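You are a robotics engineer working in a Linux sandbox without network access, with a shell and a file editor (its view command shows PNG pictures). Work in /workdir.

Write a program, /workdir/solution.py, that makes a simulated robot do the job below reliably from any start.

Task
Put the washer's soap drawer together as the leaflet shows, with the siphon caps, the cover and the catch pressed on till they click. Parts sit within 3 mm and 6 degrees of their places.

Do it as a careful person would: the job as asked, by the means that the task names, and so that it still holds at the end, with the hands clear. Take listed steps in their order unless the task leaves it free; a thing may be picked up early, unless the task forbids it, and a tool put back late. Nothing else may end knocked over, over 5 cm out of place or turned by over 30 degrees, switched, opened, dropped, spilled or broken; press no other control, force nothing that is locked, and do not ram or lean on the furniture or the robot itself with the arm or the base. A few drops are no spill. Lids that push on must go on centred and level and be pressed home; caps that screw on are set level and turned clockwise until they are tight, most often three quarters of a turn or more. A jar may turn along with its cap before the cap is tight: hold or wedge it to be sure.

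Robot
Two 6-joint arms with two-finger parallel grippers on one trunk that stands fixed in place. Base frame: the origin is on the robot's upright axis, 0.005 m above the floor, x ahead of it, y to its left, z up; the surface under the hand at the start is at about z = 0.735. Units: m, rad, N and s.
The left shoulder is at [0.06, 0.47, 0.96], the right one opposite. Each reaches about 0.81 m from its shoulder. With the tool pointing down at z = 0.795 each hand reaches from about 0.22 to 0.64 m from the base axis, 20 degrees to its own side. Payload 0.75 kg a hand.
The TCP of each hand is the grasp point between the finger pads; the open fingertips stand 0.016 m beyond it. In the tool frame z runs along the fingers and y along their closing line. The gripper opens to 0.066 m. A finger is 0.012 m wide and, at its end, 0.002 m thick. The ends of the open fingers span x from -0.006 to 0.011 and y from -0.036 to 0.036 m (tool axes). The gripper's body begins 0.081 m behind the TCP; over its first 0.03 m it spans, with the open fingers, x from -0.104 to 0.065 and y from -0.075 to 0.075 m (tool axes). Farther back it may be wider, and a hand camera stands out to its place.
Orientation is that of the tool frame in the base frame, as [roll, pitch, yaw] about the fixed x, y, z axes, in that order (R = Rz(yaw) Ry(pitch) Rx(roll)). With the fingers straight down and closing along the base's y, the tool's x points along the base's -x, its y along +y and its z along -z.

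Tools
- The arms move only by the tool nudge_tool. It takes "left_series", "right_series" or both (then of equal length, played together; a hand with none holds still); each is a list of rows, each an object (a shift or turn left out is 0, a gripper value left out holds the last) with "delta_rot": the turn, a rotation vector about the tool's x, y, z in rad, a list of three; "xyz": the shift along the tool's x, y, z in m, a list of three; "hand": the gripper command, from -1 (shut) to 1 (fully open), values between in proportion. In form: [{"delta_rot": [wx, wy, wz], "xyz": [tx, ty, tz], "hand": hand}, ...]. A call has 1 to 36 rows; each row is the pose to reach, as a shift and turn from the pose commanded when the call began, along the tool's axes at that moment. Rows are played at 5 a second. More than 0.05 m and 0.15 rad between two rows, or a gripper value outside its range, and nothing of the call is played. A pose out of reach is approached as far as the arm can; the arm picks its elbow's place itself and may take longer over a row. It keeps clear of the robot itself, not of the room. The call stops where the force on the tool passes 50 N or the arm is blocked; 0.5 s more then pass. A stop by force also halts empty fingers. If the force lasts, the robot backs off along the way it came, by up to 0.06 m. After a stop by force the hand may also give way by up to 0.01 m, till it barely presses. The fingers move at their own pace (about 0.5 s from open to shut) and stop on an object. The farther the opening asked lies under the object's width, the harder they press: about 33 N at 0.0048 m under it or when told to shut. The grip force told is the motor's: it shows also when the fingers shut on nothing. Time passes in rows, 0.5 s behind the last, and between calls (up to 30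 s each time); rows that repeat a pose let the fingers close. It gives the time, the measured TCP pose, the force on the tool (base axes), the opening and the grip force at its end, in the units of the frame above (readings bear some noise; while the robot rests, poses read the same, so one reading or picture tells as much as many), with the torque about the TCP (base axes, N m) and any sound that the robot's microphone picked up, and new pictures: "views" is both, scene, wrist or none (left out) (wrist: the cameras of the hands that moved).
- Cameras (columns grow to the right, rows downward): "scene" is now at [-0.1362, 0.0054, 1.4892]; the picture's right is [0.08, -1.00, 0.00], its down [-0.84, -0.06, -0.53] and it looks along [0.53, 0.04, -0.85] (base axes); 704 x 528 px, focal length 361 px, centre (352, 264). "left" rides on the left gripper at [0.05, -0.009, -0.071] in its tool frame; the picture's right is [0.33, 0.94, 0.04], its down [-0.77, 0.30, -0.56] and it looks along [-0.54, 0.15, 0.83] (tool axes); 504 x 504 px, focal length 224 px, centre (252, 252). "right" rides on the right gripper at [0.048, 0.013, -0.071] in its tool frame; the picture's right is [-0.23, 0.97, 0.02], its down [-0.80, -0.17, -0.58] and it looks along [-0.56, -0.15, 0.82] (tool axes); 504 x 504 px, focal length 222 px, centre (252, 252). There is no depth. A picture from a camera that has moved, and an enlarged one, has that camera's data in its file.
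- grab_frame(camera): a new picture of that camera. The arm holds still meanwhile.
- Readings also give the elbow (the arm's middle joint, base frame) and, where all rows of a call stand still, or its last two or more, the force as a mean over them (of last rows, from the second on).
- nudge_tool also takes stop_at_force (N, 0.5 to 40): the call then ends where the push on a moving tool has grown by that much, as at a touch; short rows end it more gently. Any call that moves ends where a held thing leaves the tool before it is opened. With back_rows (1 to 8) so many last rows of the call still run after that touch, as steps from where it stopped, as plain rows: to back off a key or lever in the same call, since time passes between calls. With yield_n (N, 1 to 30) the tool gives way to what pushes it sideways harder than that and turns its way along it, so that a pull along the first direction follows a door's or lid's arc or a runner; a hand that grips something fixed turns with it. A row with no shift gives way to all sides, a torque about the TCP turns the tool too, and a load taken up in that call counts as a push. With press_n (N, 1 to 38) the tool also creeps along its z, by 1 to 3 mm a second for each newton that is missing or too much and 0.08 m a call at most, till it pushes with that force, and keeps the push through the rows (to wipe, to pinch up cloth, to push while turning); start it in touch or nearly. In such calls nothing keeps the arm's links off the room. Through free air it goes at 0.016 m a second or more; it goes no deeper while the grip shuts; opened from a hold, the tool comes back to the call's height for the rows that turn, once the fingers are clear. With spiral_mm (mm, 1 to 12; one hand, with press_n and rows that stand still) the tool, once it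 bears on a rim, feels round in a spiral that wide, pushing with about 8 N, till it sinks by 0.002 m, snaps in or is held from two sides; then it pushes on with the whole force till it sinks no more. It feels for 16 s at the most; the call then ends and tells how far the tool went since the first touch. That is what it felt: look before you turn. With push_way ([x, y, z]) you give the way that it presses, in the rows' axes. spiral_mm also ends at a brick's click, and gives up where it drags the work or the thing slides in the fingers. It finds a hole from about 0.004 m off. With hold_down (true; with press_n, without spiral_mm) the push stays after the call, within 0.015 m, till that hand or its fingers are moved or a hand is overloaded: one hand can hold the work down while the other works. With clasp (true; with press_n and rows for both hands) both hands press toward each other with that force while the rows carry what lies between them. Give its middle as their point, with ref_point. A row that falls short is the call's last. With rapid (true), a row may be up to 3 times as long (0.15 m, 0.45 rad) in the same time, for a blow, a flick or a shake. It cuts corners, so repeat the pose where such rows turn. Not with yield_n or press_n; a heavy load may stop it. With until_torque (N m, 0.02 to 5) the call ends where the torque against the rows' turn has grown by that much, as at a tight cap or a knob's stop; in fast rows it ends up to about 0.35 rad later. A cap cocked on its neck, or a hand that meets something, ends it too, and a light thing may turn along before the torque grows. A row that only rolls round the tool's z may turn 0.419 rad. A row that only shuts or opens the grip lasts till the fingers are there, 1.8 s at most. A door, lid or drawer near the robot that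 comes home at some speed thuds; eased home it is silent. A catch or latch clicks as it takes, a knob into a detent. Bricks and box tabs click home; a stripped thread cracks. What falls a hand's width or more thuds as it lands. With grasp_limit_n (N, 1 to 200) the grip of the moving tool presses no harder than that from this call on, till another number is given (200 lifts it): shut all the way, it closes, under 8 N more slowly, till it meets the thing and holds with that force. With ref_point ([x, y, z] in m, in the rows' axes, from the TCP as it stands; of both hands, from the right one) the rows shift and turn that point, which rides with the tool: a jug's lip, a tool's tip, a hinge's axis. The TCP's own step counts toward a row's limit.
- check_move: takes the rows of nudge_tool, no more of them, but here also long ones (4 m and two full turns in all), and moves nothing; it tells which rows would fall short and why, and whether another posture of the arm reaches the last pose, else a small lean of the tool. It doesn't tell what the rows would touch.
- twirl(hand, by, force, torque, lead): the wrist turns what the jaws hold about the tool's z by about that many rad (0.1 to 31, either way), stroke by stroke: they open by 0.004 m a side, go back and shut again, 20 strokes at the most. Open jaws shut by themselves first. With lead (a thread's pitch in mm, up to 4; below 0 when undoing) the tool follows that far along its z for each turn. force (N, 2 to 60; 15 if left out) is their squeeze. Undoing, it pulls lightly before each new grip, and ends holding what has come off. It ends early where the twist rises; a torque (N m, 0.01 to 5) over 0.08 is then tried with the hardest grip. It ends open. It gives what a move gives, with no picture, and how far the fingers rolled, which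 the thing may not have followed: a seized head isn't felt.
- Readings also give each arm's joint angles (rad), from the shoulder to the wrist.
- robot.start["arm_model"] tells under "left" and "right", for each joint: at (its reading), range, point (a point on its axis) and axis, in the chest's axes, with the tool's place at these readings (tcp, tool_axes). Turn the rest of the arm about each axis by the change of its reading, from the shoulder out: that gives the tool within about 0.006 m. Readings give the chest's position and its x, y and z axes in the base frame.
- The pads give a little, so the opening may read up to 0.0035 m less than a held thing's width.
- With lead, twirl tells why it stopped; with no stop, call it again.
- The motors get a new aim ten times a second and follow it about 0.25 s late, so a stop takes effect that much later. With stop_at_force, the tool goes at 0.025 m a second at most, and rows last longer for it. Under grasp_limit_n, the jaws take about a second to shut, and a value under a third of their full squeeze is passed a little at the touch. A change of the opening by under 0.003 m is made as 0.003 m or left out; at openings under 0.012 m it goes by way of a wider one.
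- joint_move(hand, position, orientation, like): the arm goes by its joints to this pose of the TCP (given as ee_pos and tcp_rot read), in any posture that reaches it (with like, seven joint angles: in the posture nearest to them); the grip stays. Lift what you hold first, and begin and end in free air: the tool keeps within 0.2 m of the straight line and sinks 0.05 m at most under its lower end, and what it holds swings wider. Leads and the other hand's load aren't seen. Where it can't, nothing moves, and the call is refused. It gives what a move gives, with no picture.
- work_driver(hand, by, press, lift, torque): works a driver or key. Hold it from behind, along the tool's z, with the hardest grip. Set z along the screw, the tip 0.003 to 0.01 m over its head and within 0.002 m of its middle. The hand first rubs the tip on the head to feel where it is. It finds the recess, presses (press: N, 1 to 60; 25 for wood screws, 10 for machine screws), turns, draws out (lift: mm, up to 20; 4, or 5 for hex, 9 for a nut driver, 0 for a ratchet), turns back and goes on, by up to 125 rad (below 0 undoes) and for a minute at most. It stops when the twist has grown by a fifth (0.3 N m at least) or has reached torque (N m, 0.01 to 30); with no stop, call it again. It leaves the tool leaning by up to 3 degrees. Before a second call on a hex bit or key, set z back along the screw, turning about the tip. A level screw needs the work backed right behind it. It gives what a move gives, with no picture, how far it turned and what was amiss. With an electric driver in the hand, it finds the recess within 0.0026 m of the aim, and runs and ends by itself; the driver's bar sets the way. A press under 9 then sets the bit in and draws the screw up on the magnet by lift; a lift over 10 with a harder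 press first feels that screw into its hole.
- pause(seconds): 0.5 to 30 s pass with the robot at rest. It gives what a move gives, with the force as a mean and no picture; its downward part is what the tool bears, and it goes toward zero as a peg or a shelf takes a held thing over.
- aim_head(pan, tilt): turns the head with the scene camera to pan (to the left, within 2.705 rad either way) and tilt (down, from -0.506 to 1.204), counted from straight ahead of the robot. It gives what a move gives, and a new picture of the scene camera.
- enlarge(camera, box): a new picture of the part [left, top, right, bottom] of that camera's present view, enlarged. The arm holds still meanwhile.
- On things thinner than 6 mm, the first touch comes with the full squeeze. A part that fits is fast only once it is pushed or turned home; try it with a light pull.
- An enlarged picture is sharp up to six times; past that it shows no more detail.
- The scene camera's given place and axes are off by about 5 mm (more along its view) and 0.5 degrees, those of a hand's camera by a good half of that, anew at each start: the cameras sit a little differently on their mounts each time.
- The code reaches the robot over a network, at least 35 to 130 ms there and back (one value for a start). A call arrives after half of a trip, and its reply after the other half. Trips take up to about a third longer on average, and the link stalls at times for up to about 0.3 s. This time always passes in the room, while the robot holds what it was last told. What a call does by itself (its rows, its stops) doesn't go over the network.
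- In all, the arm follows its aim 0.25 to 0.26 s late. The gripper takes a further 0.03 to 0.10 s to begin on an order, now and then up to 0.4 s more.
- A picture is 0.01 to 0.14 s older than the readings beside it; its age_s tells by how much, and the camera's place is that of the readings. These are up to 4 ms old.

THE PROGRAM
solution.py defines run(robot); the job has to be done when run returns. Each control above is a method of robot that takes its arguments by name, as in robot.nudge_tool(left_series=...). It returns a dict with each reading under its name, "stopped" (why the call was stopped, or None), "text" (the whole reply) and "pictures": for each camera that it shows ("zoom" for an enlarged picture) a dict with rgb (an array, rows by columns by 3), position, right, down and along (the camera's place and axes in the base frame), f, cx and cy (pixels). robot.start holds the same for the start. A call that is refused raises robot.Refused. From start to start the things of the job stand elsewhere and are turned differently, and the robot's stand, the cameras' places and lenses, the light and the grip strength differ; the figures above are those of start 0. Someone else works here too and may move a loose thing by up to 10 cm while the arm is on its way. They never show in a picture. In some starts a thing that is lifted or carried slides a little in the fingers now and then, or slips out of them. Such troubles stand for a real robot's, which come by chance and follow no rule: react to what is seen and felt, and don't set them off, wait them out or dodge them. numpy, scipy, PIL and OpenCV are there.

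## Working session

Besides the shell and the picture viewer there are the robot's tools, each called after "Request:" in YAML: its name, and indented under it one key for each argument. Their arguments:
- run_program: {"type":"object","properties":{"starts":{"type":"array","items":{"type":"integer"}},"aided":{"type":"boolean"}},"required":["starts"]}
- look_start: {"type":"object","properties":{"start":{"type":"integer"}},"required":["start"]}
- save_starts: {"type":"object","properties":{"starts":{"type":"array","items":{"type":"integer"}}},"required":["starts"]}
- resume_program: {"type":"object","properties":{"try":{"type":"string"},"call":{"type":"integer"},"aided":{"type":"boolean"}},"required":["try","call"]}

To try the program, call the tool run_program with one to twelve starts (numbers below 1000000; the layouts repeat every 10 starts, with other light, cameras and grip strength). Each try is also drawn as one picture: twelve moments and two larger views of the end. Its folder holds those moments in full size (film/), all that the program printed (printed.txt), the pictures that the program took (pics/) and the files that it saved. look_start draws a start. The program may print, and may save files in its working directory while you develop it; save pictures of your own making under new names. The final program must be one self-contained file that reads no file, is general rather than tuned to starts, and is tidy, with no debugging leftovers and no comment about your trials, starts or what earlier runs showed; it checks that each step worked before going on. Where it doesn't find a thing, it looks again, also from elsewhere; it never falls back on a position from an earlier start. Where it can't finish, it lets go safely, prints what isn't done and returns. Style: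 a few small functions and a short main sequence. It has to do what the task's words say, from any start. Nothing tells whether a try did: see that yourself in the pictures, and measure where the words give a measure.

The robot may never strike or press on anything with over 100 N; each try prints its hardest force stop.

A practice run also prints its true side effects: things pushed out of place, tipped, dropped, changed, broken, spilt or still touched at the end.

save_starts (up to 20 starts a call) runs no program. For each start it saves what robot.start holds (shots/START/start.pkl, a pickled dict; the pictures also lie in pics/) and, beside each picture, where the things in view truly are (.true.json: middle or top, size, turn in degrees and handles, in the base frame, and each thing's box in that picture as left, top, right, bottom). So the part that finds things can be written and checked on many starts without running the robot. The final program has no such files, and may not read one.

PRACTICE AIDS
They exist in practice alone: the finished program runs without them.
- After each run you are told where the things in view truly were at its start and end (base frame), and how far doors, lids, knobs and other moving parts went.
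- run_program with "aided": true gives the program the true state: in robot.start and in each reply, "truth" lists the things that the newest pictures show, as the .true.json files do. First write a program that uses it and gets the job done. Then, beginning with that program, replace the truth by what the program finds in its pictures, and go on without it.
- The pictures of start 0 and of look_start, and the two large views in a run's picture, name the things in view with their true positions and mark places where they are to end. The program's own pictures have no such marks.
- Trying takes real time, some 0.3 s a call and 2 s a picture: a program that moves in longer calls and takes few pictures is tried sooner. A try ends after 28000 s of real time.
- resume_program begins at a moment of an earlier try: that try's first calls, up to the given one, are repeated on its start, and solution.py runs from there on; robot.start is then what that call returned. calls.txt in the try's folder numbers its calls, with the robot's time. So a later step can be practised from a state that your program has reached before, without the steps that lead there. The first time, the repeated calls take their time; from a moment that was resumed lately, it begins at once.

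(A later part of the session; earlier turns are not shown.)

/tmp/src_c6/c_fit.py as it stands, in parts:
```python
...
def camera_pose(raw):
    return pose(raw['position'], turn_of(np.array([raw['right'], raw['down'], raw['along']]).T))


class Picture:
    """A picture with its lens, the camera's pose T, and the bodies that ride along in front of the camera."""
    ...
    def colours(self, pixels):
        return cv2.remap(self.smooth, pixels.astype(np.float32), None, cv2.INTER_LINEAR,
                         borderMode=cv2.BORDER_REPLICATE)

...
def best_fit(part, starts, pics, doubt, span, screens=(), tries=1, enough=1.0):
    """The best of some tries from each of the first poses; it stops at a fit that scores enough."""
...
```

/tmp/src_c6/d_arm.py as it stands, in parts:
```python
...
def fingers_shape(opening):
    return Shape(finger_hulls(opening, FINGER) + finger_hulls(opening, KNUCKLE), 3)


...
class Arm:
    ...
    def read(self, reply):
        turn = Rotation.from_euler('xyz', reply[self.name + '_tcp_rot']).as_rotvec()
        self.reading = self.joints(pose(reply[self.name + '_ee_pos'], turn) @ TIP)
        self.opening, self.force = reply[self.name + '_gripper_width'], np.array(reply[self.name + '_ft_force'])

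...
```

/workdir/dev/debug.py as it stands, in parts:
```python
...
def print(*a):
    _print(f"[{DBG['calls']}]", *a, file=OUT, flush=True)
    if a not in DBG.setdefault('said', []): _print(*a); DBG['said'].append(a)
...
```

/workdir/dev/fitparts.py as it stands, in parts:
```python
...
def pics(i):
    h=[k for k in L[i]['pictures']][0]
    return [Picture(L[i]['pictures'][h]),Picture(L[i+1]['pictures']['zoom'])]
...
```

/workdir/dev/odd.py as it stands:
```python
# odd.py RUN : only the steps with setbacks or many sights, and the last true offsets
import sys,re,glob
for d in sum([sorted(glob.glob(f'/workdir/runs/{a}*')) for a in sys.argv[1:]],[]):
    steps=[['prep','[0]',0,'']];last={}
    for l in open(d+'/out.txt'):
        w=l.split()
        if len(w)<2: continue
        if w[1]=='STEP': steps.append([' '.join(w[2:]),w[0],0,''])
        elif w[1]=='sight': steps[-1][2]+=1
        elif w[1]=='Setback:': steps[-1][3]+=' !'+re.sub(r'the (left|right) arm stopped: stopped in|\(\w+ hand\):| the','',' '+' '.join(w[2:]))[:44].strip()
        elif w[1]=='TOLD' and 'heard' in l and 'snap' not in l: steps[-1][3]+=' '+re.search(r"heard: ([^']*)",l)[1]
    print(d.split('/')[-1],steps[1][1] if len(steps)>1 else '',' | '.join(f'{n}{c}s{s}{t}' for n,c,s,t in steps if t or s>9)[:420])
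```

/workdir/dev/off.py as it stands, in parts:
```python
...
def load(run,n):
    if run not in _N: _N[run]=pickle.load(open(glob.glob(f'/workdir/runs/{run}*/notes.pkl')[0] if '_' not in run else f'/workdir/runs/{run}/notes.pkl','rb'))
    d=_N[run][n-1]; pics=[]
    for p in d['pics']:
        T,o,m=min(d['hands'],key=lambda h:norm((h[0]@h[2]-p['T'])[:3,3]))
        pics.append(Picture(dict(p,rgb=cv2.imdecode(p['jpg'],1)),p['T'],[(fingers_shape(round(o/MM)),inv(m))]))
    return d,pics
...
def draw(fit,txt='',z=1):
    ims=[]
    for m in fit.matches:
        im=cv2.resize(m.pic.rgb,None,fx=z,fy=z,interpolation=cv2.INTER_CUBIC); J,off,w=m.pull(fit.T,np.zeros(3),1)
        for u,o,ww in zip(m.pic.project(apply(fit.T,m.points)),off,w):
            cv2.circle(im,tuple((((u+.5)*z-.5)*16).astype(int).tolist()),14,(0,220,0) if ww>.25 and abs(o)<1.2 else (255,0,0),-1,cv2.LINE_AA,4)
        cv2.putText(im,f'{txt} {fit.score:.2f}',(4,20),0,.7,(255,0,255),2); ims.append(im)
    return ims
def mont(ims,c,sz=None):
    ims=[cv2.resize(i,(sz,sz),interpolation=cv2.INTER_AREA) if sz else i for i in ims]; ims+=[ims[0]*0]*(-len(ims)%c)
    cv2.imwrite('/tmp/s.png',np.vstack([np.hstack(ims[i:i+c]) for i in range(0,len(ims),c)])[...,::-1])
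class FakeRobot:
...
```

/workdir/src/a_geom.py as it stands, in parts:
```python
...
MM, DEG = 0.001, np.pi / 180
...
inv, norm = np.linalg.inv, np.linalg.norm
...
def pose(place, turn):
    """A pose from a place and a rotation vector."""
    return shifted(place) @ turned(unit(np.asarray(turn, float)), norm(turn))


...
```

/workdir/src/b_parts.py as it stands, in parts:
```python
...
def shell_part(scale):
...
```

Request:
run_program:
  starts: [70,71,72,73,74,75,76,77,78,79]
  aided: true

```text
start 70: the program ran to its end; ended at 983 s after 548 calls; force stops 0; side effects: none; picture: runs/040_start70/film.png
truly, at the start (base frame, m): soap drawer shell middle [0.507, 0.119, 0.765], turned 96.0 degrees; liquid gate middle [0.471, -0.077, 0.779], turned 112.0 degrees; powder comb middle [0.505, -0.063, 0.779], turned 121.0 degrees; drawer front middle [0.575, 0.392, 0.774], turned -178.0 degrees; siphon cap middle [0.614, -0.293, 0.746], turned -49.0 degrees; siphon cap middle [0.702, -0.258, 0.746], turned -41.0 degrees; softener cover middle [0.507, 0.27, 0.748], turned -92.0 degrees; drawer catch middle [0.611, -0.035, 0.741], turned 48.0 degrees
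truly, at the end (base frame, m): soap drawer shell middle [0.32, 0.049, 0.765], turned 157.0 degrees; liquid gate middle [0.331, -0.008, 0.773], turned 157.0 degrees; powder comb middle [0.362, 0.064, 0.773], turned 157.0 degrees; drawer front middle [0.364, 0.151, 0.774], turned 157.0 degrees; siphon cap middle [0.305, 0.111, 0.763], turned -99.0 degrees; softener cover middle [0.286, 0.065, 0.798], turned 157.0 degrees; drawer catch middle [0.31, -0.058, 0.793], turned 156.0 degrees
Setback: the left arm stopped: stopped in row 6 (left hand): the held thing left the tool; the commanded pose is now the measured one.
Setback: the front does not lie as planned.
Setback: the front is not where it was.
The soap drawer is assembled.

start 71: the program ran to its end; ended at 1113 s after 629 calls; force stops 0; side effects: none; picture: runs/040_start71/film.png
truly, at the start (base frame, m): soap drawer shell middle [0.475, -0.082, 0.766], turned 92.0 degrees; liquid gate middle [0.443, -0.232, 0.782], turned 91.0 degrees; powder comb middle [0.47, -0.258, 0.782], turned 85.0 degrees; drawer front middle [0.577, 0.315, 0.777], turned 89.0 degrees; siphon cap middle [0.503, -0.474, 0.745], turned -61.0 degrees; siphon cap middle [0.663, -0.321, 0.745], turned 35.0 degrees; softener cover middle [0.474, 0.117, 0.747], turned -111.0 degrees; drawer catch middle [0.578, -0.259, 0.741], turned -49.0 degrees; slotted board middle [0.46, -0.296, 0.747], turned -90.0 degrees
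truly, at the end (base frame, m): soap drawer shell middle [0.327, -0.051, 0.766], turned 91.0 degrees; liquid gate middle [0.275, -0.088, 0.776], turned -89.0 degrees; powder comb middle [0.36, -0.086, 0.776], turned 91.0 degrees; drawer front middle [0.45, -0.05, 0.777], turned 91.0 degrees; siphon cap middle [0.273, -0.011, 0.764], turned -108.0 degrees; softener cover middle [0.328, -0.01, 0.803], turned -89.0 degrees; drawer catch middle [0.216, -0.089, 0.797], turned -89.0 degrees; slotted board middle [0.46, -0.296, 0.747], turned -90.0 degrees
Setback: the catch does not lie as planned.
Setback: the front does not lie as planned.
The soap drawer is assembled.

start 72: the program ran to its end; ended at 909 s after 513 calls; force stops 0; side effects: none; picture: runs/040_start72/film.png
truly, at the start (base frame, m): soap drawer shell middle [0.482, -0.026, 0.774], turned 94.0 degrees; liquid gate middle [0.409, -0.236, 0.79], turned 85.0 degrees; powder comb middle [0.469, -0.249, 0.79], turned 89.0 degrees; drawer front middle [0.669, 0.178, 0.785], turned -97.0 degrees; siphon cap middle [0.611, -0.352, 0.752], turned -87.0 degrees; siphon cap middle [0.511, -0.321, 0.761], turned 88.0 degrees; softener cover middle [0.406, 0.126, 0.755], turned 95.0 degrees; drawer catch middle [0.644, -0.123, 0.748], turned -175.0 degrees; slotted board middle [0.455, -0.291, 0.755], turned -93.0 degrees
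truly, at the end (base frame, m): soap drawer shell middle [0.353, -0.048, 0.774], turned 92.0 degrees; liquid gate middle [0.3, -0.086, 0.784], turned 92.0 degrees; powder comb middle [0.388, -0.083, 0.784], turned 92.0 degrees; drawer front middle [0.479, -0.044, 0.785], turned 92.0 degrees; siphon cap middle [0.297, -0.007, 0.772], turned -91.0 degrees; siphon cap middle [0.409, -0.004, 0.772], turned -97.0 degrees; softener cover middle [0.353, -0.006, 0.812], turned 92.0 degrees; drawer catch middle [0.239, -0.089, 0.805], turned -88.0 degrees; slotted board middle [0.455, -0.291, 0.755], turned -93.0 degrees
The soap drawer is assembled.

start 73: the program ran to its end; ended at 955 s after 561 calls; force stops 0; side effects: none; picture: runs/040_start73/film.png
truly, at the start (base frame, m): soap drawer shell middle [0.419, 0.102, 0.766], turned -81.0 degrees; liquid gate middle [0.459, -0.048, 0.782], turned 109.0 degrees; powder comb middle [0.418, -0.072, 0.782], turned 96.0 degrees; drawer front middle [0.597, 0.518, 0.776], turned 18.0 degrees; siphon cap middle [0.722, -0.202, 0.745], turned -35.0 degrees; siphon cap middle [0.432, -0.261, 0.744], turned 59.0 degrees; softener cover middle [0.661, 0.262, 0.747], turned 73.0 degrees; drawer catch middle [0.533, -0.277, 0.74], turned 113.0 degrees; slotted board middle [0.454, -0.111, 0.747], turned -84.0 degrees
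truly, at the end (base frame, m): soap drawer shell middle [0.429, 0.086, 0.766], turned -82.0 degrees; liquid gate middle [0.477, 0.129, 0.775], turned 98.0 degrees; powder comb middle [0.391, 0.117, 0.775], turned 98.0 degrees; drawer front middle [0.306, 0.069, 0.776], turned -82.0 degrees; siphon cap middle [0.379, 0.037, 0.764], turned 140.0 degrees; siphon cap middle [0.488, 0.052, 0.764], turned 147.0 degrees; softener cover middle [0.433, 0.045, 0.803], turned 98.0 degrees; drawer catch middle [0.536, 0.138, 0.797], turned -83.0 degrees
Setback: the right arm stopped: stopped in row 7 (right hand): the held thing left the tool; the commanded pose is now the measured one.
Setback: the shell is not where it was.
Setback: the cover does not lie as planned.
The soap drawer is assembled.

start 74: the program ran to its end; ended at 946 s after 575 calls; force stops 0; side effects: none; picture: runs/040_start74/film.png
truly, at the start (base frame, m): soap drawer shell middle [0.421, 0.024, 0.778], turned 88.0 degrees; liquid gate middle [0.431, -0.17, 0.793], turned 108.0 degrees; powder comb middle [0.471, -0.147, 0.793], turned 115.0 degrees; drawer front middle [0.602, 0.305, 0.788], turned 108.0 degrees; siphon cap middle [0.407, -0.263, 0.762], turned -102.0 degrees; siphon cap middle [0.426, -0.073, 0.757], turned 114.0 degrees; softener cover middle [0.457, 0.323, 0.76], turned -30.0 degrees; drawer catch middle [0.607, -0.111, 0.753], turned 102.0 degrees; slotted board middle [0.46, -0.197, 0.76], turned -65.0 degrees
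truly, at the end (base frame, m): soap drawer shell middle [0.358, 0.078, 0.778], turned 148.0 degrees; liquid gate middle [0.36, 0.016, 0.787], turned 149.0 degrees; powder comb middle [0.405, 0.087, 0.787], turned 148.0 degrees; drawer front middle [0.421, 0.179, 0.788], turned 149.0 degrees; siphon cap middle [0.352, 0.145, 0.776], turned -22.0 degrees; siphon cap middle [0.297, 0.055, 0.776], turned 92.0 degrees; softener cover middle [0.324, 0.1, 0.814], turned 148.0 degrees; drawer catch middle [0.33, -0.033, 0.808], turned -32.0 degrees; slotted board middle [0.458, -0.199, 0.76], turned -65.0 degrees
The soap drawer is assembled.

start 75: the program ran to its end; ended at 824 s after 499 calls; force stops 0; side effects: none; picture: runs/040_start75/film.png
truly, at the start (base frame, m): soap drawer shell middle [0.5, -0.073, 0.772], turned 68.0 degrees; liquid gate middle [0.338, -0.315, 0.786], turned -85.0 degrees; powder comb middle [0.414, -0.303, 0.786], turned 96.0 degrees; drawer front middle [0.528, 0.296, 0.782], turned 83.0 degrees; siphon cap middle [0.595, -0.262, 0.754], turned 6.0 degrees; siphon cap middle [0.59, -0.415, 0.754], turned -38.0 degrees; softener cover middle [0.565, 0.096, 0.756], turned -108.0 degrees; slotted board middle [0.39, -0.343, 0.756], turned -84.0 degrees
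truly, at the end (base frame, m): soap drawer shell middle [0.354, -0.054, 0.772], turned 159.0 degrees; liquid gate middle [0.366, -0.109, 0.781], turned -21.0 degrees; powder comb middle [0.395, -0.038, 0.781], turned -21.0 degrees; drawer front middle [0.394, 0.047, 0.782], turned 159.0 degrees; siphon cap middle [0.338, 0.006, 0.771], turned -154.0 degrees; softener cover middle [0.32, -0.04, 0.805], turned 158.0 degrees; drawer catch middle [0.347, -0.159, 0.8], turned -21.0 degrees; slotted board middle [0.39, -0.343, 0.756], turned -84.0 degrees
Setback: the catch does not lie as planned.
The soap drawer is assembled.

start 76: the program ran to its end; ended at 972 s after 583 calls; force stops 0; side effects: none; picture: runs/040_start76/film.png
truly, at the start (base frame, m): soap drawer shell middle [0.486, -0.012, 0.762], turned -1.0 degrees; liquid gate middle [0.456, -0.308, 0.777], turned 98.0 degrees; powder comb middle [0.494, -0.285, 0.777], turned 87.0 degrees; drawer front middle [0.665, 0.259, 0.772], turned 77.0 degrees; siphon cap middle [0.385, -0.335, 0.743], turned -125.0 degrees; siphon cap middle [0.593, -0.289, 0.743], turned -135.0 degrees; softener cover middle [0.49, 0.295, 0.745], turned 138.0 degrees; drawer catch middle [0.502, -0.447, 0.738], turned -171.0 degrees; slotted board middle [0.5, -0.325, 0.745], turned -83.0 degrees
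truly, at the end (base frame, m): soap drawer shell middle [0.353, -0.064, 0.762], turned 26.0 degrees; liquid gate middle [0.302, -0.035, 0.771], turned 26.0 degrees; powder comb middle [0.337, -0.106, 0.771], turned -154.0 degrees; drawer front middle [0.403, -0.165, 0.772], turned 26.0 degrees; siphon cap middle [0.41, -0.094, 0.76], turned -37.0 degrees; softener cover middle [0.388, -0.049, 0.796], turned 26.0 degrees; drawer catch middle [0.278, 0.014, 0.79], turned 26.0 degrees; slotted board middle [0.5, -0.325, 0.745], turned -83.0 degrees
The soap drawer is assembled.

start 77: the program ran to its end; ended at 1030 s after 568 calls; force stops 0; side effects: none; picture: runs/040_start77/film.png
truly, at the start (base frame, m): soap drawer shell middle [0.549, -0.011, 0.781], turned 69.0 degrees; liquid gate middle [0.544, -0.208, 0.796], turned 44.0 degrees; powder comb middle [0.58, -0.234, 0.796], turned 33.0 degrees; drawer front middle [0.464, 0.357, 0.791], turned 150.0 degrees; siphon cap middle [0.574, -0.321, 0.766], turned -41.0 degrees; siphon cap middle [0.654, -0.175, 0.76], turned 32.0 degrees; softener cover middle [0.401, 0.153, 0.762], turned 93.0 degrees; drawer catch middle [0.599, 0.19, 0.755], turned 114.0 degrees; slotted board middle [0.536, -0.259, 0.762], turned -136.0 degrees
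truly, at the end (base frame, m): soap drawer shell middle [0.342, -0.033, 0.781], turned 95.0 degrees; liquid gate middle [0.293, -0.073, 0.79], turned 95.0 degrees; powder comb middle [0.378, -0.066, 0.79], turned 95.0 degrees; drawer front middle [0.464, -0.023, 0.791], turned 95.0 degrees; siphon cap middle [0.286, 0.004, 0.779], turned -54.0 degrees; softener cover middle [0.341, 0.008, 0.817], turned -85.0 degrees; drawer catch middle [0.234, -0.078, 0.811], turned 94.0 degrees; slotted board middle [0.536, -0.259, 0.762], turned -136.0 degrees
The soap drawer is assembled.

start 78: the program ran to its end; ended at 1295 s after 705 calls; force stops 0; side effects: none; picture: runs/040_start78/film.png
truly, at the start (base frame, m): soap drawer shell middle [0.548, 0.033, 0.771], turned 95.0 degrees; liquid gate middle [0.484, -0.208, 0.786], turned 101.0 degrees; powder comb middle [0.523, -0.202, 0.786], turned 99.0 degrees; drawer front middle [0.432, 0.297, 0.781], turned 15.0 degrees; siphon cap middle [0.581, -0.096, 0.749], turned 51.0 degrees; siphon cap middle [0.416, -0.271, 0.749], turned 179.0 degrees; softener cover middle [0.522, 0.171, 0.751], turned -84.0 degrees; drawer catch middle [0.398, -0.222, 0.745], turned 129.0 degrees; slotted board middle [0.524, -0.244, 0.751], turned -79.0 degrees
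truly, at the end (base frame, m): soap drawer shell middle [0.323, -0.027, 0.771], turned 155.0 degrees; liquid gate middle [0.333, -0.091, 0.78], turned 155.0 degrees; powder comb middle [0.371, -0.012, 0.78], turned 155.0 degrees; drawer front middle [0.376, 0.085, 0.781], turned 155.0 degrees; siphon cap middle [0.31, 0.042, 0.768], turned 105.0 degrees; softener cover middle [0.286, -0.008, 0.808], turned 155.0 degrees; drawer catch middle [0.307, -0.145, 0.801], turned -25.0 degrees; slotted board middle [0.521, -0.244, 0.751], turned -79.0 degrees
Setback: the right arm stopped: stopped in row 7 (right hand): the held thing left the tool; the commanded pose is now the measured one.
Setback: the right arm stopped: stopped in row 10 (right hand): the held thing left the tool; the commanded pose is now the measured one.
Setback: the front does not lie as planned.
The soap drawer is assembled.

start 79: the program ran to its end; ended at 956 s after 570 calls; force stops 0; side effects: none; picture: runs/040_start79/film.png
truly, at the start (base frame, m): soap drawer shell middle [0.438, -0.07, 0.774], turned 91.0 degrees; liquid gate middle [0.544, -0.312, 0.789], turned 80.0 degrees; powder comb middle [0.605, -0.323, 0.789], turned 80.0 degrees; drawer front middle [0.624, 0.291, 0.784], turned 7.0 degrees; siphon cap middle [0.635, -0.16, 0.753], turned 34.0 degrees; siphon cap middle [0.425, -0.461, 0.753], turned -48.0 degrees; softener cover middle [0.444, 0.092, 0.755], turned -92.0 degrees; drawer catch middle [0.598, -0.022, 0.748], turned -81.0 degrees; slotted board middle [0.567, -0.358, 0.755], turned -100.0 degrees
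truly, at the end (base frame, m): soap drawer shell middle [0.323, -0.082, 0.774], turned 91.0 degrees; liquid gate middle [0.271, -0.119, 0.783], turned -89.0 degrees; powder comb middle [0.356, -0.118, 0.783], turned 91.0 degrees; drawer front middle [0.445, -0.081, 0.784], turned 91.0 degrees; siphon cap middle [0.378, -0.041, 0.772], turned -103.0 degrees; siphon cap middle [0.269, -0.042, 0.772], turned -43.0 degrees; softener cover middle [0.324, -0.041, 0.81], turned -89.0 degrees; drawer catch middle [0.212, -0.12, 0.804], turned -89.0 degrees; slotted board middle [0.566, -0.358, 0.755], turned -100.0 degrees
Setback: the gate does not lie as planned.
Setback: the catch does not lie as planned.
The soap drawer is assembled.
```

```bash
cd /workdir && python3 dev/odd.py 040; ls runs/040_start70; sh dev/final.sh && cmp solution.py /tmp/final_v1.py && echo same
```

```text
040_start70 [70] cover[195]s0 !left arm stopped: stopped in row 6  held th | cover[209]s10 | front[451]s0 !front does not lie as planned. | front[455]s0 !front does not lie as planned. | front[458]s0 !front does not lie as planned. | front[463]s0 !front does not lie as planned. | front[466]s0 !front is not where it was. | front[471]s0 !front is not where it was.
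040_start71 [184] catch[499]s0 !catch does not lie as planned. | front[575]s0 !front does not lie as planned.
040_start72 [66] 
040_start73 [88] front cap[144]s0 !right arm stopped: stopped in row 7  held t | front cap[160]s3 !shell is not where it was. | cover[268]s0 !cover does not lie as planned.
040_start74 [64] front[464]s24
040_start75 [115] catch[374]s0 !catch does not lie as planned.
040_start76 [83] 
040_start77 [99] 
040_start78 [81] rear cap[117]s0 !right arm stopped: stopped in row 7  held t | rear cap[131]s0 !right arm stopped: stopped in row 10  held | front cap[285]s0 !right arm stopped: stopped in row 7  held t | front cap[298]s0 !right arm stopped: stopped in row 7  held t | front[651]s0 !front does not lie as planned.
040_start79 [98] gate[350]s0 !gate does not lie as planned. | catch[395]s0 !catch does not lie as planned.
calls.txt
film
film.png
moves.pkl
n
notes.pkl
out.txt
pics
printed.txt
solution.py
states.pkl
undefined set()
unused {'_', '__init__', 'run'}
unused attrs set()
lines 1685 long []
same
```

Request:
run_program:
  starts: [1200,1201,1202,1203,1204,1205,1206,1207,1208,1209]
  aided: false

```text
start 1200: the program ran to its end; ended at 905 s after 545 calls; force stops 0; side effects: none; picture: runs/041_start1200/film.png
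truly, at the start (base frame, m): soap drawer shell middle [0.507, 0.119, 0.765], turned 96.0 degrees; liquid gate middle [0.471, -0.077, 0.779], turned 112.0 degrees; powder comb middle [0.505, -0.063, 0.779], turned 121.0 degrees; drawer front middle [0.575, 0.392, 0.774], turned -178.0 degrees; siphon cap middle [0.614, -0.296, 0.746], turned -67.0 degrees; siphon cap middle [0.705, -0.254, 0.745], turned -35.0 degrees; softener cover middle [0.507, 0.27, 0.748], turned -92.0 degrees; drawer catch middle [0.611, -0.035, 0.741], turned 48.0 degrees; slotted board middle [0.511, -0.102, 0.748], turned -68.0 degrees
truly, at the end (base frame, m): soap drawer shell middle [0.325, 0.054, 0.765], turned 155.0 degrees; liquid gate middle [0.335, -0.003, 0.773], turned 155.0 degrees; powder comb middle [0.368, 0.068, 0.773], turned 155.0 degrees; drawer front middle [0.372, 0.155, 0.774], turned 155.0 degrees; siphon cap middle [0.271, 0.026, 0.763], turned -97.0 degrees; siphon cap middle [0.313, 0.116, 0.763], turned -89.0 degrees; softener cover middle [0.292, 0.071, 0.798], turned 155.0 degrees; drawer catch middle [0.312, -0.052, 0.793], turned 155.0 degrees
The soap drawer is assembled.

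start 1201: the program ran to its end; ended at 2490 s after 1351 calls; force stops 0; side effects: none; picture: runs/041_start1201/film.png
truly, at the start (base frame, m): soap drawer shell middle [0.475, -0.082, 0.766], turned 92.0 degrees; liquid gate middle [0.443, -0.232, 0.782], turned 91.0 degrees; powder comb middle [0.47, -0.258, 0.782], turned 85.0 degrees; drawer front middle [0.577, 0.315, 0.777], turned 89.0 degrees; siphon cap middle [0.487, -0.431, 0.745], turned -125.0 degrees; siphon cap middle [0.663, -0.326, 0.745], turned 46.0 degrees; softener cover middle [0.474, 0.117, 0.747], turned -111.0 degrees; drawer catch middle [0.578, -0.259, 0.741], turned -49.0 degrees; slotted board middle [0.46, -0.296, 0.747], turned -90.0 degrees
truly, at the end (base frame, m): soap drawer shell middle [0.35, 0.05, 0.766], turned 94.0 degrees; liquid gate middle [0.444, -0.233, 0.782], turned 91.0 degrees; powder comb middle [0.385, 0.016, 0.776], turned 94.0 degrees; drawer front middle [0.577, 0.315, 0.777], turned 89.0 degrees; softener cover middle [0.348, 0.091, 0.803], turned -86.0 degrees; slotted board middle [0.46, -0.297, 0.747], turned -90.0 degrees
Setback: the right arm stopped: stopped in row 1 (right hand): the held thing left the tool; the commanded pose is now the measured one.
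Setback: the shell is not where it was.
Setback: the right arm stopped: stopped in row 14 (right hand): the held thing left the tool; the commanded pose is now the measured one.
Setback: the comb is not to be seen.
Setback: the comb is not to be seen.
Setback: the comb is not to be seen.
Setback: the comb is not where it was.
Setback: the comb is not to be seen.
Setback: the comb is not to be seen.
Setback: the comb is not to be seen.
Setback: the comb is not to be seen.
Setback: the comb is not to be seen.
Not done: comb, gate, catch, front.

start 1202: the program ran to its end; ended at 1018 s after 568 calls; force stops 0; side effects: none; picture: runs/041_start1202/film.png
truly, at the start (base frame, m): soap drawer shell middle [0.482, -0.026, 0.774], turned 94.0 degrees; liquid gate middle [0.409, -0.236, 0.79], turned 85.0 degrees; powder comb middle [0.469, -0.249, 0.79], turned 89.0 degrees; drawer front middle [0.67, 0.178, 0.785], turned -97.0 degrees; siphon cap middle [0.614, -0.356, 0.752], turned -98.0 degrees; siphon cap middle [0.511, -0.321, 0.761], turned 88.0 degrees; softener cover middle [0.406, 0.126, 0.755], turned 95.0 degrees; drawer catch middle [0.644, -0.123, 0.748], turned -175.0 degrees; slotted board middle [0.455, -0.291, 0.755], turned -93.0 degrees
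truly, at the end (base frame, m): soap drawer shell middle [0.352, -0.053, 0.774], turned 92.0 degrees; liquid gate middle [0.299, -0.091, 0.784], turned 92.0 degrees; powder comb middle [0.387, -0.088, 0.784], turned -88.0 degrees; drawer front middle [0.478, -0.048, 0.785], turned 92.0 degrees; siphon cap middle [0.296, -0.012, 0.772], turned -90.0 degrees; siphon cap middle [0.408, -0.008, 0.772], turned 119.0 degrees; softener cover middle [0.352, -0.01, 0.812], turned 92.0 degrees; drawer catch middle [0.238, -0.094, 0.805], turned 91.0 degrees; slotted board middle [0.455, -0.291, 0.755], turned -93.0 degrees
Setback: the right arm stopped: stopped in row 4 (right hand): the held thing left the tool; the commanded pose is now the measured one.
The soap drawer is assembled.

start 1203: the program ran to its end; ended at 1387 s after 771 calls; force stops 0; side effects: none; picture: runs/041_start1203/film.png
truly, at the start (base frame, m): soap drawer shell middle [0.419, 0.102, 0.766], turned -81.0 degrees; liquid gate middle [0.459, -0.048, 0.782], turned 109.0 degrees; powder comb middle [0.418, -0.072, 0.782], turned 96.0 degrees; drawer front middle [0.597, 0.518, 0.776], turned 18.0 degrees; siphon cap middle [0.723, -0.206, 0.745], turned -52.0 degrees; siphon cap middle [0.406, -0.289, 0.745], turned -113.0 degrees; softener cover middle [0.661, 0.262, 0.747], turned 73.0 degrees; drawer catch middle [0.533, -0.277, 0.74], turned 113.0 degrees; slotted board middle [0.454, -0.111, 0.747], turned -84.0 degrees
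truly, at the end (base frame, m): soap drawer shell middle [0.414, 0.103, 0.766], turned -80.0 degrees; liquid gate middle [0.46, 0.148, 0.775], turned 100.0 degrees; powder comb middle [0.375, 0.132, 0.775], turned 100.0 degrees; drawer front middle [0.291, 0.081, 0.776], turned -80.0 degrees; siphon cap middle [0.365, 0.052, 0.764], turned -96.0 degrees; softener cover middle [0.42, 0.062, 0.803], turned 100.0 degrees; drawer catch middle [0.519, 0.159, 0.797], turned -81.0 degrees
Setback: the comb is not to be seen.
The soap drawer is assembled.

start 1204: the program ran to its end; ended at 1057 s after 622 calls; force stops 0; side effects: none; picture: runs/041_start1204/film.png
truly, at the start (base frame, m): soap drawer shell middle [0.421, 0.024, 0.778], turned 88.0 degrees; liquid gate middle [0.431, -0.17, 0.793], turned 108.0 degrees; powder comb middle [0.471, -0.147, 0.793], turned 115.0 degrees; drawer front middle [0.602, 0.304, 0.788], turned 108.0 degrees; siphon cap middle [0.406, -0.263, 0.762], turned -110.0 degrees; siphon cap middle [0.426, -0.085, 0.757], turned 108.0 degrees; softener cover middle [0.457, 0.322, 0.76], turned -30.0 degrees; drawer catch middle [0.607, -0.111, 0.753], turned 102.0 degrees; slotted board middle [0.46, -0.197, 0.76], turned -65.0 degrees
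truly, at the end (base frame, m): soap drawer shell middle [0.353, 0.026, 0.778], turned 117.0 degrees; liquid gate middle [0.322, -0.028, 0.787], turned 117.0 degrees; powder comb middle [0.397, 0.01, 0.787], turned 117.0 degrees; drawer front middle [0.459, 0.08, 0.788], turned 117.0 degrees; siphon cap middle [0.383, 0.087, 0.776], turned -47.0 degrees; siphon cap middle [0.289, 0.039, 0.776], turned 38.0 degrees; softener cover middle [0.336, 0.063, 0.814], turned -63.0 degrees; drawer catch middle [0.271, -0.054, 0.808], turned -63.0 degrees; slotted board middle [0.456, -0.2, 0.76], turned -65.0 degrees
The soap drawer is assembled.

start 1205: the program ran to its end; ended at 897 s after 495 calls; force stops 0; side effects: none; picture: runs/041_start1205/film.png
truly, at the start (base frame, m): soap drawer shell middle [0.5, -0.073, 0.772], turned 68.0 degrees; liquid gate middle [0.338, -0.315, 0.786], turned -85.0 degrees; powder comb middle [0.413, -0.303, 0.786], turned 96.0 degrees; drawer front middle [0.528, 0.296, 0.782], turned 83.0 degrees; siphon cap middle [0.595, -0.256, 0.754], turned 12.0 degrees; siphon cap middle [0.591, -0.412, 0.754], turned -31.0 degrees; softener cover middle [0.565, 0.095, 0.756], turned -108.0 degrees; slotted board middle [0.389, -0.343, 0.756], turned -84.0 degrees
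truly, at the end (base frame, m): soap drawer shell middle [0.353, -0.054, 0.772], turned 158.0 degrees; liquid gate middle [0.367, -0.11, 0.781], turned -22.0 degrees; powder comb middle [0.394, -0.038, 0.781], turned -21.0 degrees; drawer front middle [0.394, 0.047, 0.782], turned 158.0 degrees; siphon cap middle [0.302, -0.085, 0.771], turned 28.0 degrees; siphon cap middle [0.338, 0.006, 0.771], turned 154.0 degrees; softener cover middle [0.32, -0.04, 0.805], turned 158.0 degrees; drawer catch middle [0.347, -0.159, 0.8], turned -21.0 degrees; slotted board middle [0.388, -0.343, 0.756], turned -84.0 degrees
Setback: the shell does not lie as planned.
Setback: the front does not lie as planned.
The soap drawer is assembled.

start 1206: the program ran to its end; ended at 499 s after 147 calls; force stops 0; side effects: none; picture: runs/041_start1206/film.png
truly, at the start (base frame, m): soap drawer shell middle [0.486, -0.012, 0.762], turned -1.0 degrees; liquid gate middle [0.456, -0.308, 0.777], turned 98.0 degrees; powder comb middle [0.494, -0.285, 0.777], turned 87.0 degrees; drawer front middle [0.665, 0.259, 0.772], turned 77.0 degrees; siphon cap middle [0.383, -0.332, 0.743], turned -135.0 degrees; siphon cap middle [0.59, -0.288, 0.743], turned -135.0 degrees; softener cover middle [0.49, 0.295, 0.745], turned 138.0 degrees; drawer catch middle [0.502, -0.447, 0.738], turned -171.0 degrees; slotted board middle [0.5, -0.325, 0.745], turned -83.0 degrees
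truly, at the end (base frame, m): soap drawer shell middle [0.486, -0.012, 0.762], turned -1.0 degrees; liquid gate middle [0.456, -0.308, 0.777], turned 98.0 degrees; powder comb middle [0.494, -0.285, 0.777], turned 87.0 degrees; drawer front middle [0.665, 0.259, 0.772], turned 77.0 degrees; siphon cap middle [0.383, -0.332, 0.743], turned -135.0 degrees; siphon cap middle [0.59, -0.288, 0.743], turned -135.0 degrees; softener cover middle [0.49, 0.295, 0.745], turned 138.0 degrees; drawer catch middle [0.502, -0.447, 0.738], turned -171.0 degrees; slotted board middle [0.5, -0.325, 0.745], turned -83.0 degrees
Setback: the shell did not show well enough.
Setback: the shell did not show well enough.
Setback: the shell did not show well enough.
Not done: rear cap, front cap, cover, comb, gate, catch, front.

start 1207: the program ran to its end; ended at 518 s after 244 calls; force stops 0; side effects: none; picture: runs/041_start1207/film.png
truly, at the start (base frame, m): soap drawer shell middle [0.549, -0.011, 0.781], turned 69.0 degrees; liquid gate middle [0.544, -0.208, 0.796], turned 44.0 degrees; powder comb middle [0.58, -0.234, 0.796], turned 33.0 degrees; drawer front middle [0.464, 0.357, 0.791], turned 150.0 degrees; siphon cap middle [0.583, -0.346, 0.76], turned -77.0 degrees; siphon cap middle [0.654, -0.176, 0.76], turned 31.0 degrees; softener cover middle [0.401, 0.153, 0.762], turned 93.0 degrees; drawer catch middle [0.599, 0.19, 0.755], turned 114.0 degrees; slotted board middle [0.536, -0.259, 0.762], turned -136.0 degrees
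truly, at the end (base frame, m): soap drawer shell middle [0.494, -0.013, 0.781], turned 69.0 degrees; liquid gate middle [0.544, -0.208, 0.796], turned 44.0 degrees; powder comb middle [0.58, -0.234, 0.796], turned 33.0 degrees; drawer front middle [0.464, 0.357, 0.791], turned 150.0 degrees; siphon cap middle [0.459, 0.044, 0.779], turned -9.0 degrees; siphon cap middle [0.561, 0.005, 0.78], turned 134.0 degrees; softener cover middle [0.401, 0.153, 0.762], turned 93.0 degrees; drawer catch middle [0.599, 0.19, 0.755], turned 114.0 degrees; slotted board middle [0.536, -0.259, 0.762], turned -136.0 degrees
Setback: the shell is not where it was.
Setback: no hand gets on top of the front cap.
Setback: no hand gets on top of the front cap.
Setback: no hand gets on top of the front cap.
Setback: no hand gets on top of the front cap.
Setback: no hand gets on top of the front cap.
Setback: no hand gets on top of the front cap.
Setback: no hand gets on top of the front cap.
Setback: no hand gets on top of the front cap.
Setback: no hand gets on top of the front cap.
Setback: no hand gets on top of the front cap.
Setback: no hand gets on top of the front cap.
Setback: no hand gets on top of the front cap.
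Not done: front cap, cover, comb, gate, catch, front.

start 1208: the program ran to its end; ended at 886 s after 523 calls; force stops 0; side effects: none; picture: runs/041_start1208/film.png
truly, at the start (base frame, m): soap drawer shell middle [0.548, 0.033, 0.771], turned 95.0 degrees; liquid gate middle [0.484, -0.208, 0.786], turned 101.0 degrees; powder comb middle [0.523, -0.202, 0.786], turned 99.0 degrees; drawer front middle [0.432, 0.297, 0.781], turned 15.0 degrees; siphon cap middle [0.581, -0.097, 0.749], turned 62.0 degrees; siphon cap middle [0.419, -0.277, 0.749], turned 168.0 degrees; softener cover middle [0.522, 0.171, 0.751], turned -84.0 degrees; drawer catch middle [0.398, -0.222, 0.745], turned 129.0 degrees; slotted board middle [0.524, -0.244, 0.751], turned -79.0 degrees
truly, at the end (base frame, m): soap drawer shell middle [0.348, -0.057, 0.771], turned 157.0 degrees; liquid gate middle [0.361, -0.12, 0.78], turned 157.0 degrees; powder comb middle [0.395, -0.04, 0.78], turned 157.0 degrees; drawer front middle [0.396, 0.056, 0.781], turned 157.0 degrees; siphon cap middle [0.332, 0.011, 0.768], turned -163.0 degrees; softener cover middle [0.31, -0.039, 0.808], turned 157.0 degrees; drawer catch middle [0.337, -0.175, 0.801], turned -23.0 degrees; slotted board middle [0.522, -0.244, 0.751], turned -79.0 degrees
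The soap drawer is assembled.

start 1209: the program ran to its end; ended at 1013 s after 585 calls; force stops 0; side effects: none; picture: runs/041_start1209/film.png
truly, at the start (base frame, m): soap drawer shell middle [0.438, -0.07, 0.774], turned 91.0 degrees; liquid gate middle [0.544, -0.312, 0.789], turned 80.0 degrees; powder comb middle [0.605, -0.323, 0.789], turned 80.0 degrees; drawer front middle [0.624, 0.291, 0.784], turned 7.0 degrees; siphon cap middle [0.637, -0.163, 0.753], turned 23.0 degrees; siphon cap middle [0.423, -0.464, 0.753], turned -48.0 degrees; softener cover middle [0.444, 0.092, 0.755], turned -92.0 degrees; drawer catch middle [0.598, -0.022, 0.748], turned -81.0 degrees; slotted board middle [0.567, -0.358, 0.755], turned -100.0 degrees
truly, at the end (base frame, m): soap drawer shell middle [0.322, -0.078, 0.774], turned 91.0 degrees; liquid gate middle [0.271, -0.115, 0.783], turned -89.0 degrees; powder comb middle [0.355, -0.112, 0.783], turned 91.0 degrees; drawer front middle [0.444, -0.075, 0.784], turned 91.0 degrees; softener cover middle [0.323, -0.037, 0.81], turned -89.0 degrees; slotted board middle [0.566, -0.358, 0.755], turned -100.0 degrees
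Setback: the gate does not lie as planned.
The soap drawer is assembled.
```

```bash
cd /workdir; ls runs/041_start1206/pics | grep png | head -70 | tr '\n' ' '; cat > dev/pics.py <<'E'
# pics.py RUN cols size from to [step] : montage of the program's own pictures
import sys,glob,cv2,numpy as np,os
run,cols,size,a,b=sys.argv[1],*map(int,sys.argv[2:6]); step=int(sys.argv[6]) if len(sys.argv)>6 else 1
ims=[]
fs=sorted(glob.glob(f'/workdir/runs/{run}/pics/*.png'),key=lambda f:int(os.path.basename(f).split('_')[0]))
for f in [f for f in fs if a<=int(os.path.basename(f).split('_')[0])<=b][::step]:
    im=cv2.resize(cv2.imread(f),(size,size),interpolation=cv2.INTER_AREA); cv2.putText(im,os.path.basename(f)[:-4],(3,14),0,.5,(255,0,255),1); ims.append(im)
while len(ims)%cols: ims.append(ims[0]*0)
cv2.imwrite('/tmp/s.png',np.vstack([np.hstack(ims[i:i+cols]) for i in range(0,len(ims),cols)]))
E
python3 dev/pics.py 041_start1206 6 230 1 24; head -20 runs/041_start1206/calls.txt | cut -c1-150
```

```text
000_left.png 000_right.png 000_scene.png 004_right.png 005_zoom.png 006_zoom.png 007_zoom.png 011_right.png 012_zoom.png 013_zoom.png 014_zoom.png 019_left.png 020_zoom.png 025_zoom.png 026_zoom.png 029_zoom.png 032_zoom.png 035_zoom.png 038_zoom.png 041_zoom.png 044_zoom.png 049_zoom.png 050_zoom.png 052_zoom.png 055_zoom.png 058_zoom.png 060_zoom.png 063_zoom.png 065_zoom.png 071_right.png 072_zoom.png 073_zoom.png 074_zoom.png 076_right.png 077_zoom.png 078_zoom.png 079_zoom.png 084_left.png 085_zoom.png 089_zoom.png 090_zoom.png 092_zoom.png 095_zoom.png 097_zoom.png 101_zoom.png 103_zoom.png 106_zoom.png 110_zoom.png 111_zoom.png 113_zoom.png 115_zoom.png 118_zoom.png 120_zoom.png 122_zoom.png 125_zoom.png 128_right.png 129_zoom.png 130_zoom.png 131_zoom.png 134_right.png 135_zoom.png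 136_zoom.png 137_zoom.png 141_left.png 142_zoom.png 146_zoom.png 147_zoom.png 149_zoom.png 152_zoom.png 154_zoom.png 1 7.1 s nudge_tool
2 10.3 s nudge_tool
3 10.4 s grab_frame
4 10.5 s enlarge
5 11.7 s enlarge
6 12.9 s enlarge
7 20.0 s nudge_tool
8 20.1 s grab_frame
9 20.2 s enlarge
10 21.1 s enlarge
11 22.3 s enlarge
12 26.2 s nudge_tool
13 31.6 s nudge_tool
14 31.7 s grab_frame
15 31.9 s enlarge
16 38.3 s nudge_tool
17 44.1 s nudge_tool
18 44.2 s enlarge
19 44.4 s enlarge
20 52.8 s nudge_tool
```

View /tmp/s.png

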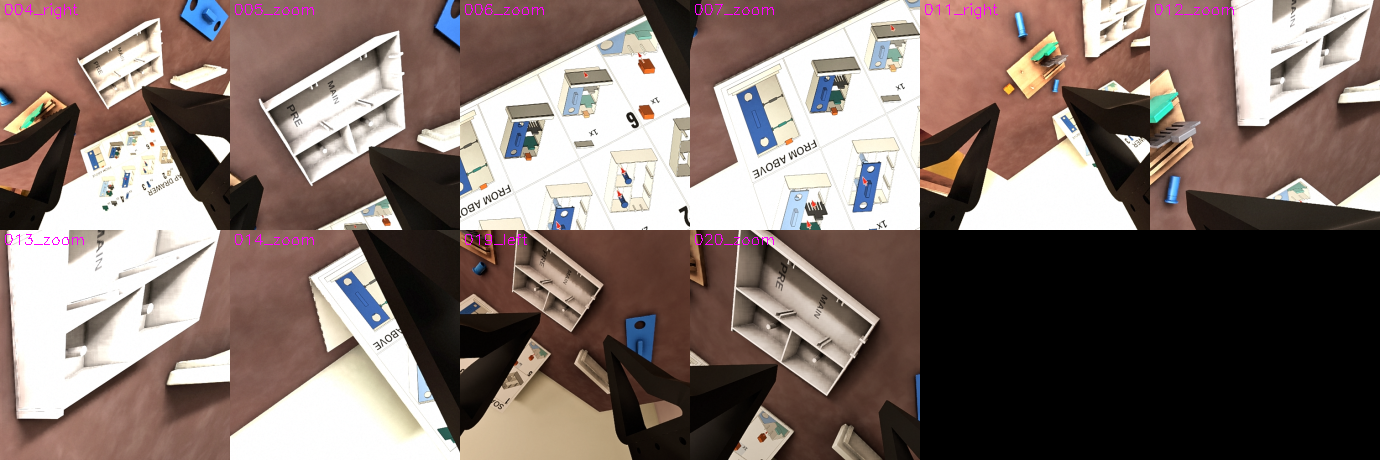

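```bash
cd /workdir && python3 dev/pics.py 041_start1206 4 340 25 44; cat runs/041_start1206/pics/026_zoom.json; cat dev/off.py; cat dev/show.py
```

```text
{"position": [0.3863, -0.1007, 1.0272], "right": [0.6947, 0.5865, 0.4165], "down": [0.4965, -0.8099, 0.3123], "along": [0.5205, -0.0101, -0.8538], "f": 390.5, "cx": 242.9, "cy": 427.3, "age_s": 0.027}# offline helpers: exec(open('dev/off.py').read())
import glob,pickle,sys
exec(''.join(open(f).read() for f in sorted(glob.glob('/workdir/src/*.py'))))
np.set_printoptions(precision=2, suppress=True, linewidth=200)
def note(*a): pass
_N={}
def load(run,n):
    if run not in _N: _N[run]=pickle.load(open(glob.glob(f'/workdir/runs/{run}*/notes.pkl')[0] if '_' not in run else f'/workdir/runs/{run}/notes.pkl','rb'))
    d=_N[run][n-1]; pics=[]
    for p in d['pics']:
        T,o,m=min(d['hands'],key=lambda h:norm((h[0]@h[2]-p['T'])[:3,3]))
        pics.append(Picture(dict(p,rgb=cv2.imdecode(p['jpg'],1)),p['T'],[(fingers_shape(round(o/MM)),inv(m))]))
    return d,pics
def parts(s): return {p.name:p for p in [shell_part(s),board_part(s),leaflet_part(),*loose_parts(s)]}
def draw(fit,txt='',z=1):
    ims=[]
    for m in fit.matches:
        im=cv2.resize(m.pic.rgb,None,fx=z,fy=z,interpolation=cv2.INTER_CUBIC); J,off,w=m.pull(fit.T,np.zeros(3),1)
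        for u,o,ww in zip(m.pic.project(apply(fit.T,m.points)),off,w):
            cv2.circle(im,tuple((((u+.5)*z-.5)*16).astype(int).tolist()),14,(0,220,0) if ww>.25 and abs(o)<1.2 else (255,0,0),-1,cv2.LINE_AA,4)
        cv2.putText(im,f'{txt} {fit.score:.2f}',(4,20),0,.7,(255,0,255),2); ims.append(im)
    return ims
def mont(ims,c,sz=None):
    ims=[cv2.resize(i,(sz,sz),interpolation=cv2.INTER_AREA) if sz else i for i in ims]; ims+=[ims[0]*0]*(-len(ims)%c)
    cv2.imwrite('/tmp/s.png',np.vstack([np.hstack(ims[i:i+c]) for i in range(0,len(ims),c)])[...,::-1])
class FakeRobot:
    def __init__(s,n): s.start=pickle.load(open(f'/workdir/shots/{n}/start.pkl','rb'))
def world(run,n,fitted=()):
    d,pics=load(run,n); cell=Cell(FakeRobot(0)); cell.size_parts(d['scale']); cell.table=d['table']
    for p in cell.things: p.T=d['world'].get(p.name)
    cell.shell.fitted=[p for p in cell.loose if p.name in d.get('fitted',fitted)]
    for a,(T,o,m) in zip(cell.arms,d['hands']): a.reading=a.joints(T); a.opening=o; a.mount=m; a.relax()
    return cell,{p.name:p for p in cell.things},d,pics
import sys,pickle,cv2,numpy as np
# show.py RUN cols size n n n ...   (RUN:n also allowed)
run,c,sz=sys.argv[1],int(sys.argv[2]),int(sys.argv[3]);ims=[];C={}
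for a in sys.argv[4:]:
    r,n=a.split(':') if ':' in a else (run,a)
    if r not in C:C[r]=pickle.load(open(f'/workdir/runs/{r}/notes.pkl','rb'))
    lo,hi=(n.split('-')+[n])[:2]
    for k in range(int(lo),int(hi)+1): ims+=[cv2.resize(cv2.imdecode(j,1),(sz,sz),interpolation=cv2.INTER_AREA) for j in C[r][k-1]['jpg']]
ims+=[ims[0]*0]*(-len(ims)%c)
cv2.imwrite('/tmp/s.png',np.vstack([np.hstack(ims[i:i+c]) for i in range(0,len(ims),c)]))
```

View /tmp/s.png

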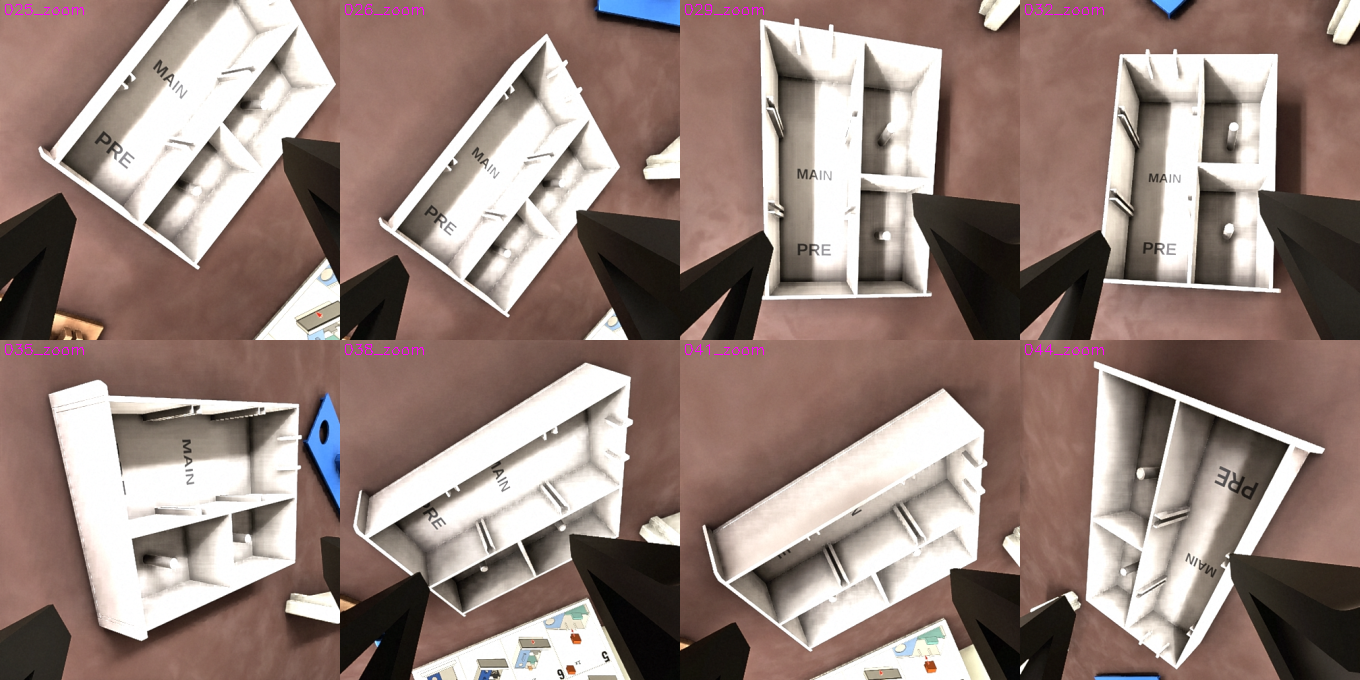

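```bash
cd /workdir && cat > dev/cliptest.py <<'E'
exec(open('/workdir/dev/off.py').read())
import json
def rawpic(run,name):
    j=json.load(open(f'/workdir/runs/{run}/pics/{name}.json')); j['rgb']=cv2.imread(f'/workdir/runs/{run}/pics/{name}.png')[...,::-1].copy(); return j
if __name__=='__main__':
  d,_=load('040_start76',20); sc=d['scale']; d,_=load('040_start76',60); sc=d['scale']; print(sc)
  sh=shell_part(sc); T0=pose((0.486,-0.012,0.762-0.03*sc),Z*-1*DEG); ims=[]
  for n,h in [(5,0),(26,0),(29,0),(32,0),(35,0),(38,0),(41,0),(44,0),(50,1),(52,1),(55,1),(58,1)]:
    r=rawpic('041_start1206',f'{n:03d}_zoom'); pic=Picture(r,camera_pose(r),[(fingers_shape(66),inv(d['hands'][h][2]))])
    fit=best_fit(sh,[T0],[pic],(25,20,4,4),0.02,tries=25,enough=.75); fit=best_fit(sh,[fit.T],[pic],(3,4,1.5,1.5),0.004,tries=5)
    m=fit.matches[0]; c=pic.colours(m.pixels[:,None]+np.arange(-2,3)[:,None]*m.across[:,None])
    print(n,round(fit.score,2),len(m.points),[(c.min(axis=(1,2))>t).mean().round(2) for t in (235,245,250)], pic.rgb.reshape(-1,3).max(0), np.percentile(pic.smooth.reshape(-1,3),95,axis=0)); ims+=draw(fit,str(n))
  mont(ims[:6],3,450)
E
python3 dev/cliptest.py
```

```text
0.9684803248546988
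5 0.5 1007 [np.float64(0.1), np.float64(0.06), np.float64(0.04)] [255 255 255] [254.64 254.57 254.46]
26 0.44 988 [np.float64(0.25), np.float64(0.15), np.float64(0.12)] [255 255 255] [254.73 254.69 254.65]
29 0.55 837 [np.float64(0.33), np.float64(0.3), np.float64(0.28)] [255 255 255] [254.78 254.73 254.66]
32 0.63 835 [np.float64(0.27), np.float64(0.24), np.float64(0.2)] [255 255 255] [254.67 254.58 254.44]
35 0.59 929 [np.float64(0.3), np.float64(0.26), np.float64(0.23)] [255 255 255] [254.83 254.79 254.76]
38 0.67 936 [np.float64(0.15), np.float64(0.12), np.float64(0.1)] [255 255 255] [254.82 254.78 254.72]
41 0.7 951 [np.float64(0.13), np.float64(0.09), np.float64(0.07)] [255 255 255] [254.77 254.63 254.46]
44 0.6 987 [np.float64(0.14), np.float64(0.11), np.float64(0.09)] [255 255 255] [254.49 254.28 254.04]
50 0.87 953 [np.float64(0.0), np.float64(0.0), np.float64(0.0)] [255 249 241] [211.26 198.02 187.27]
52 0.87 823 [np.float64(0.02), np.float64(0.0), np.float64(0.0)] [255 255 255] [235.66 222.92 212.64]
55 0.88 834 [np.float64(0.0), np.float64(0.0), np.float64(0.0)] [255 251 243] [204.27 190.99 180.21]
58 0.87 922 [np.float64(0.0), np.float64(0.0), np.float64(0.0)] [250 242 236] [203.82 191.22 179.1 ]
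```

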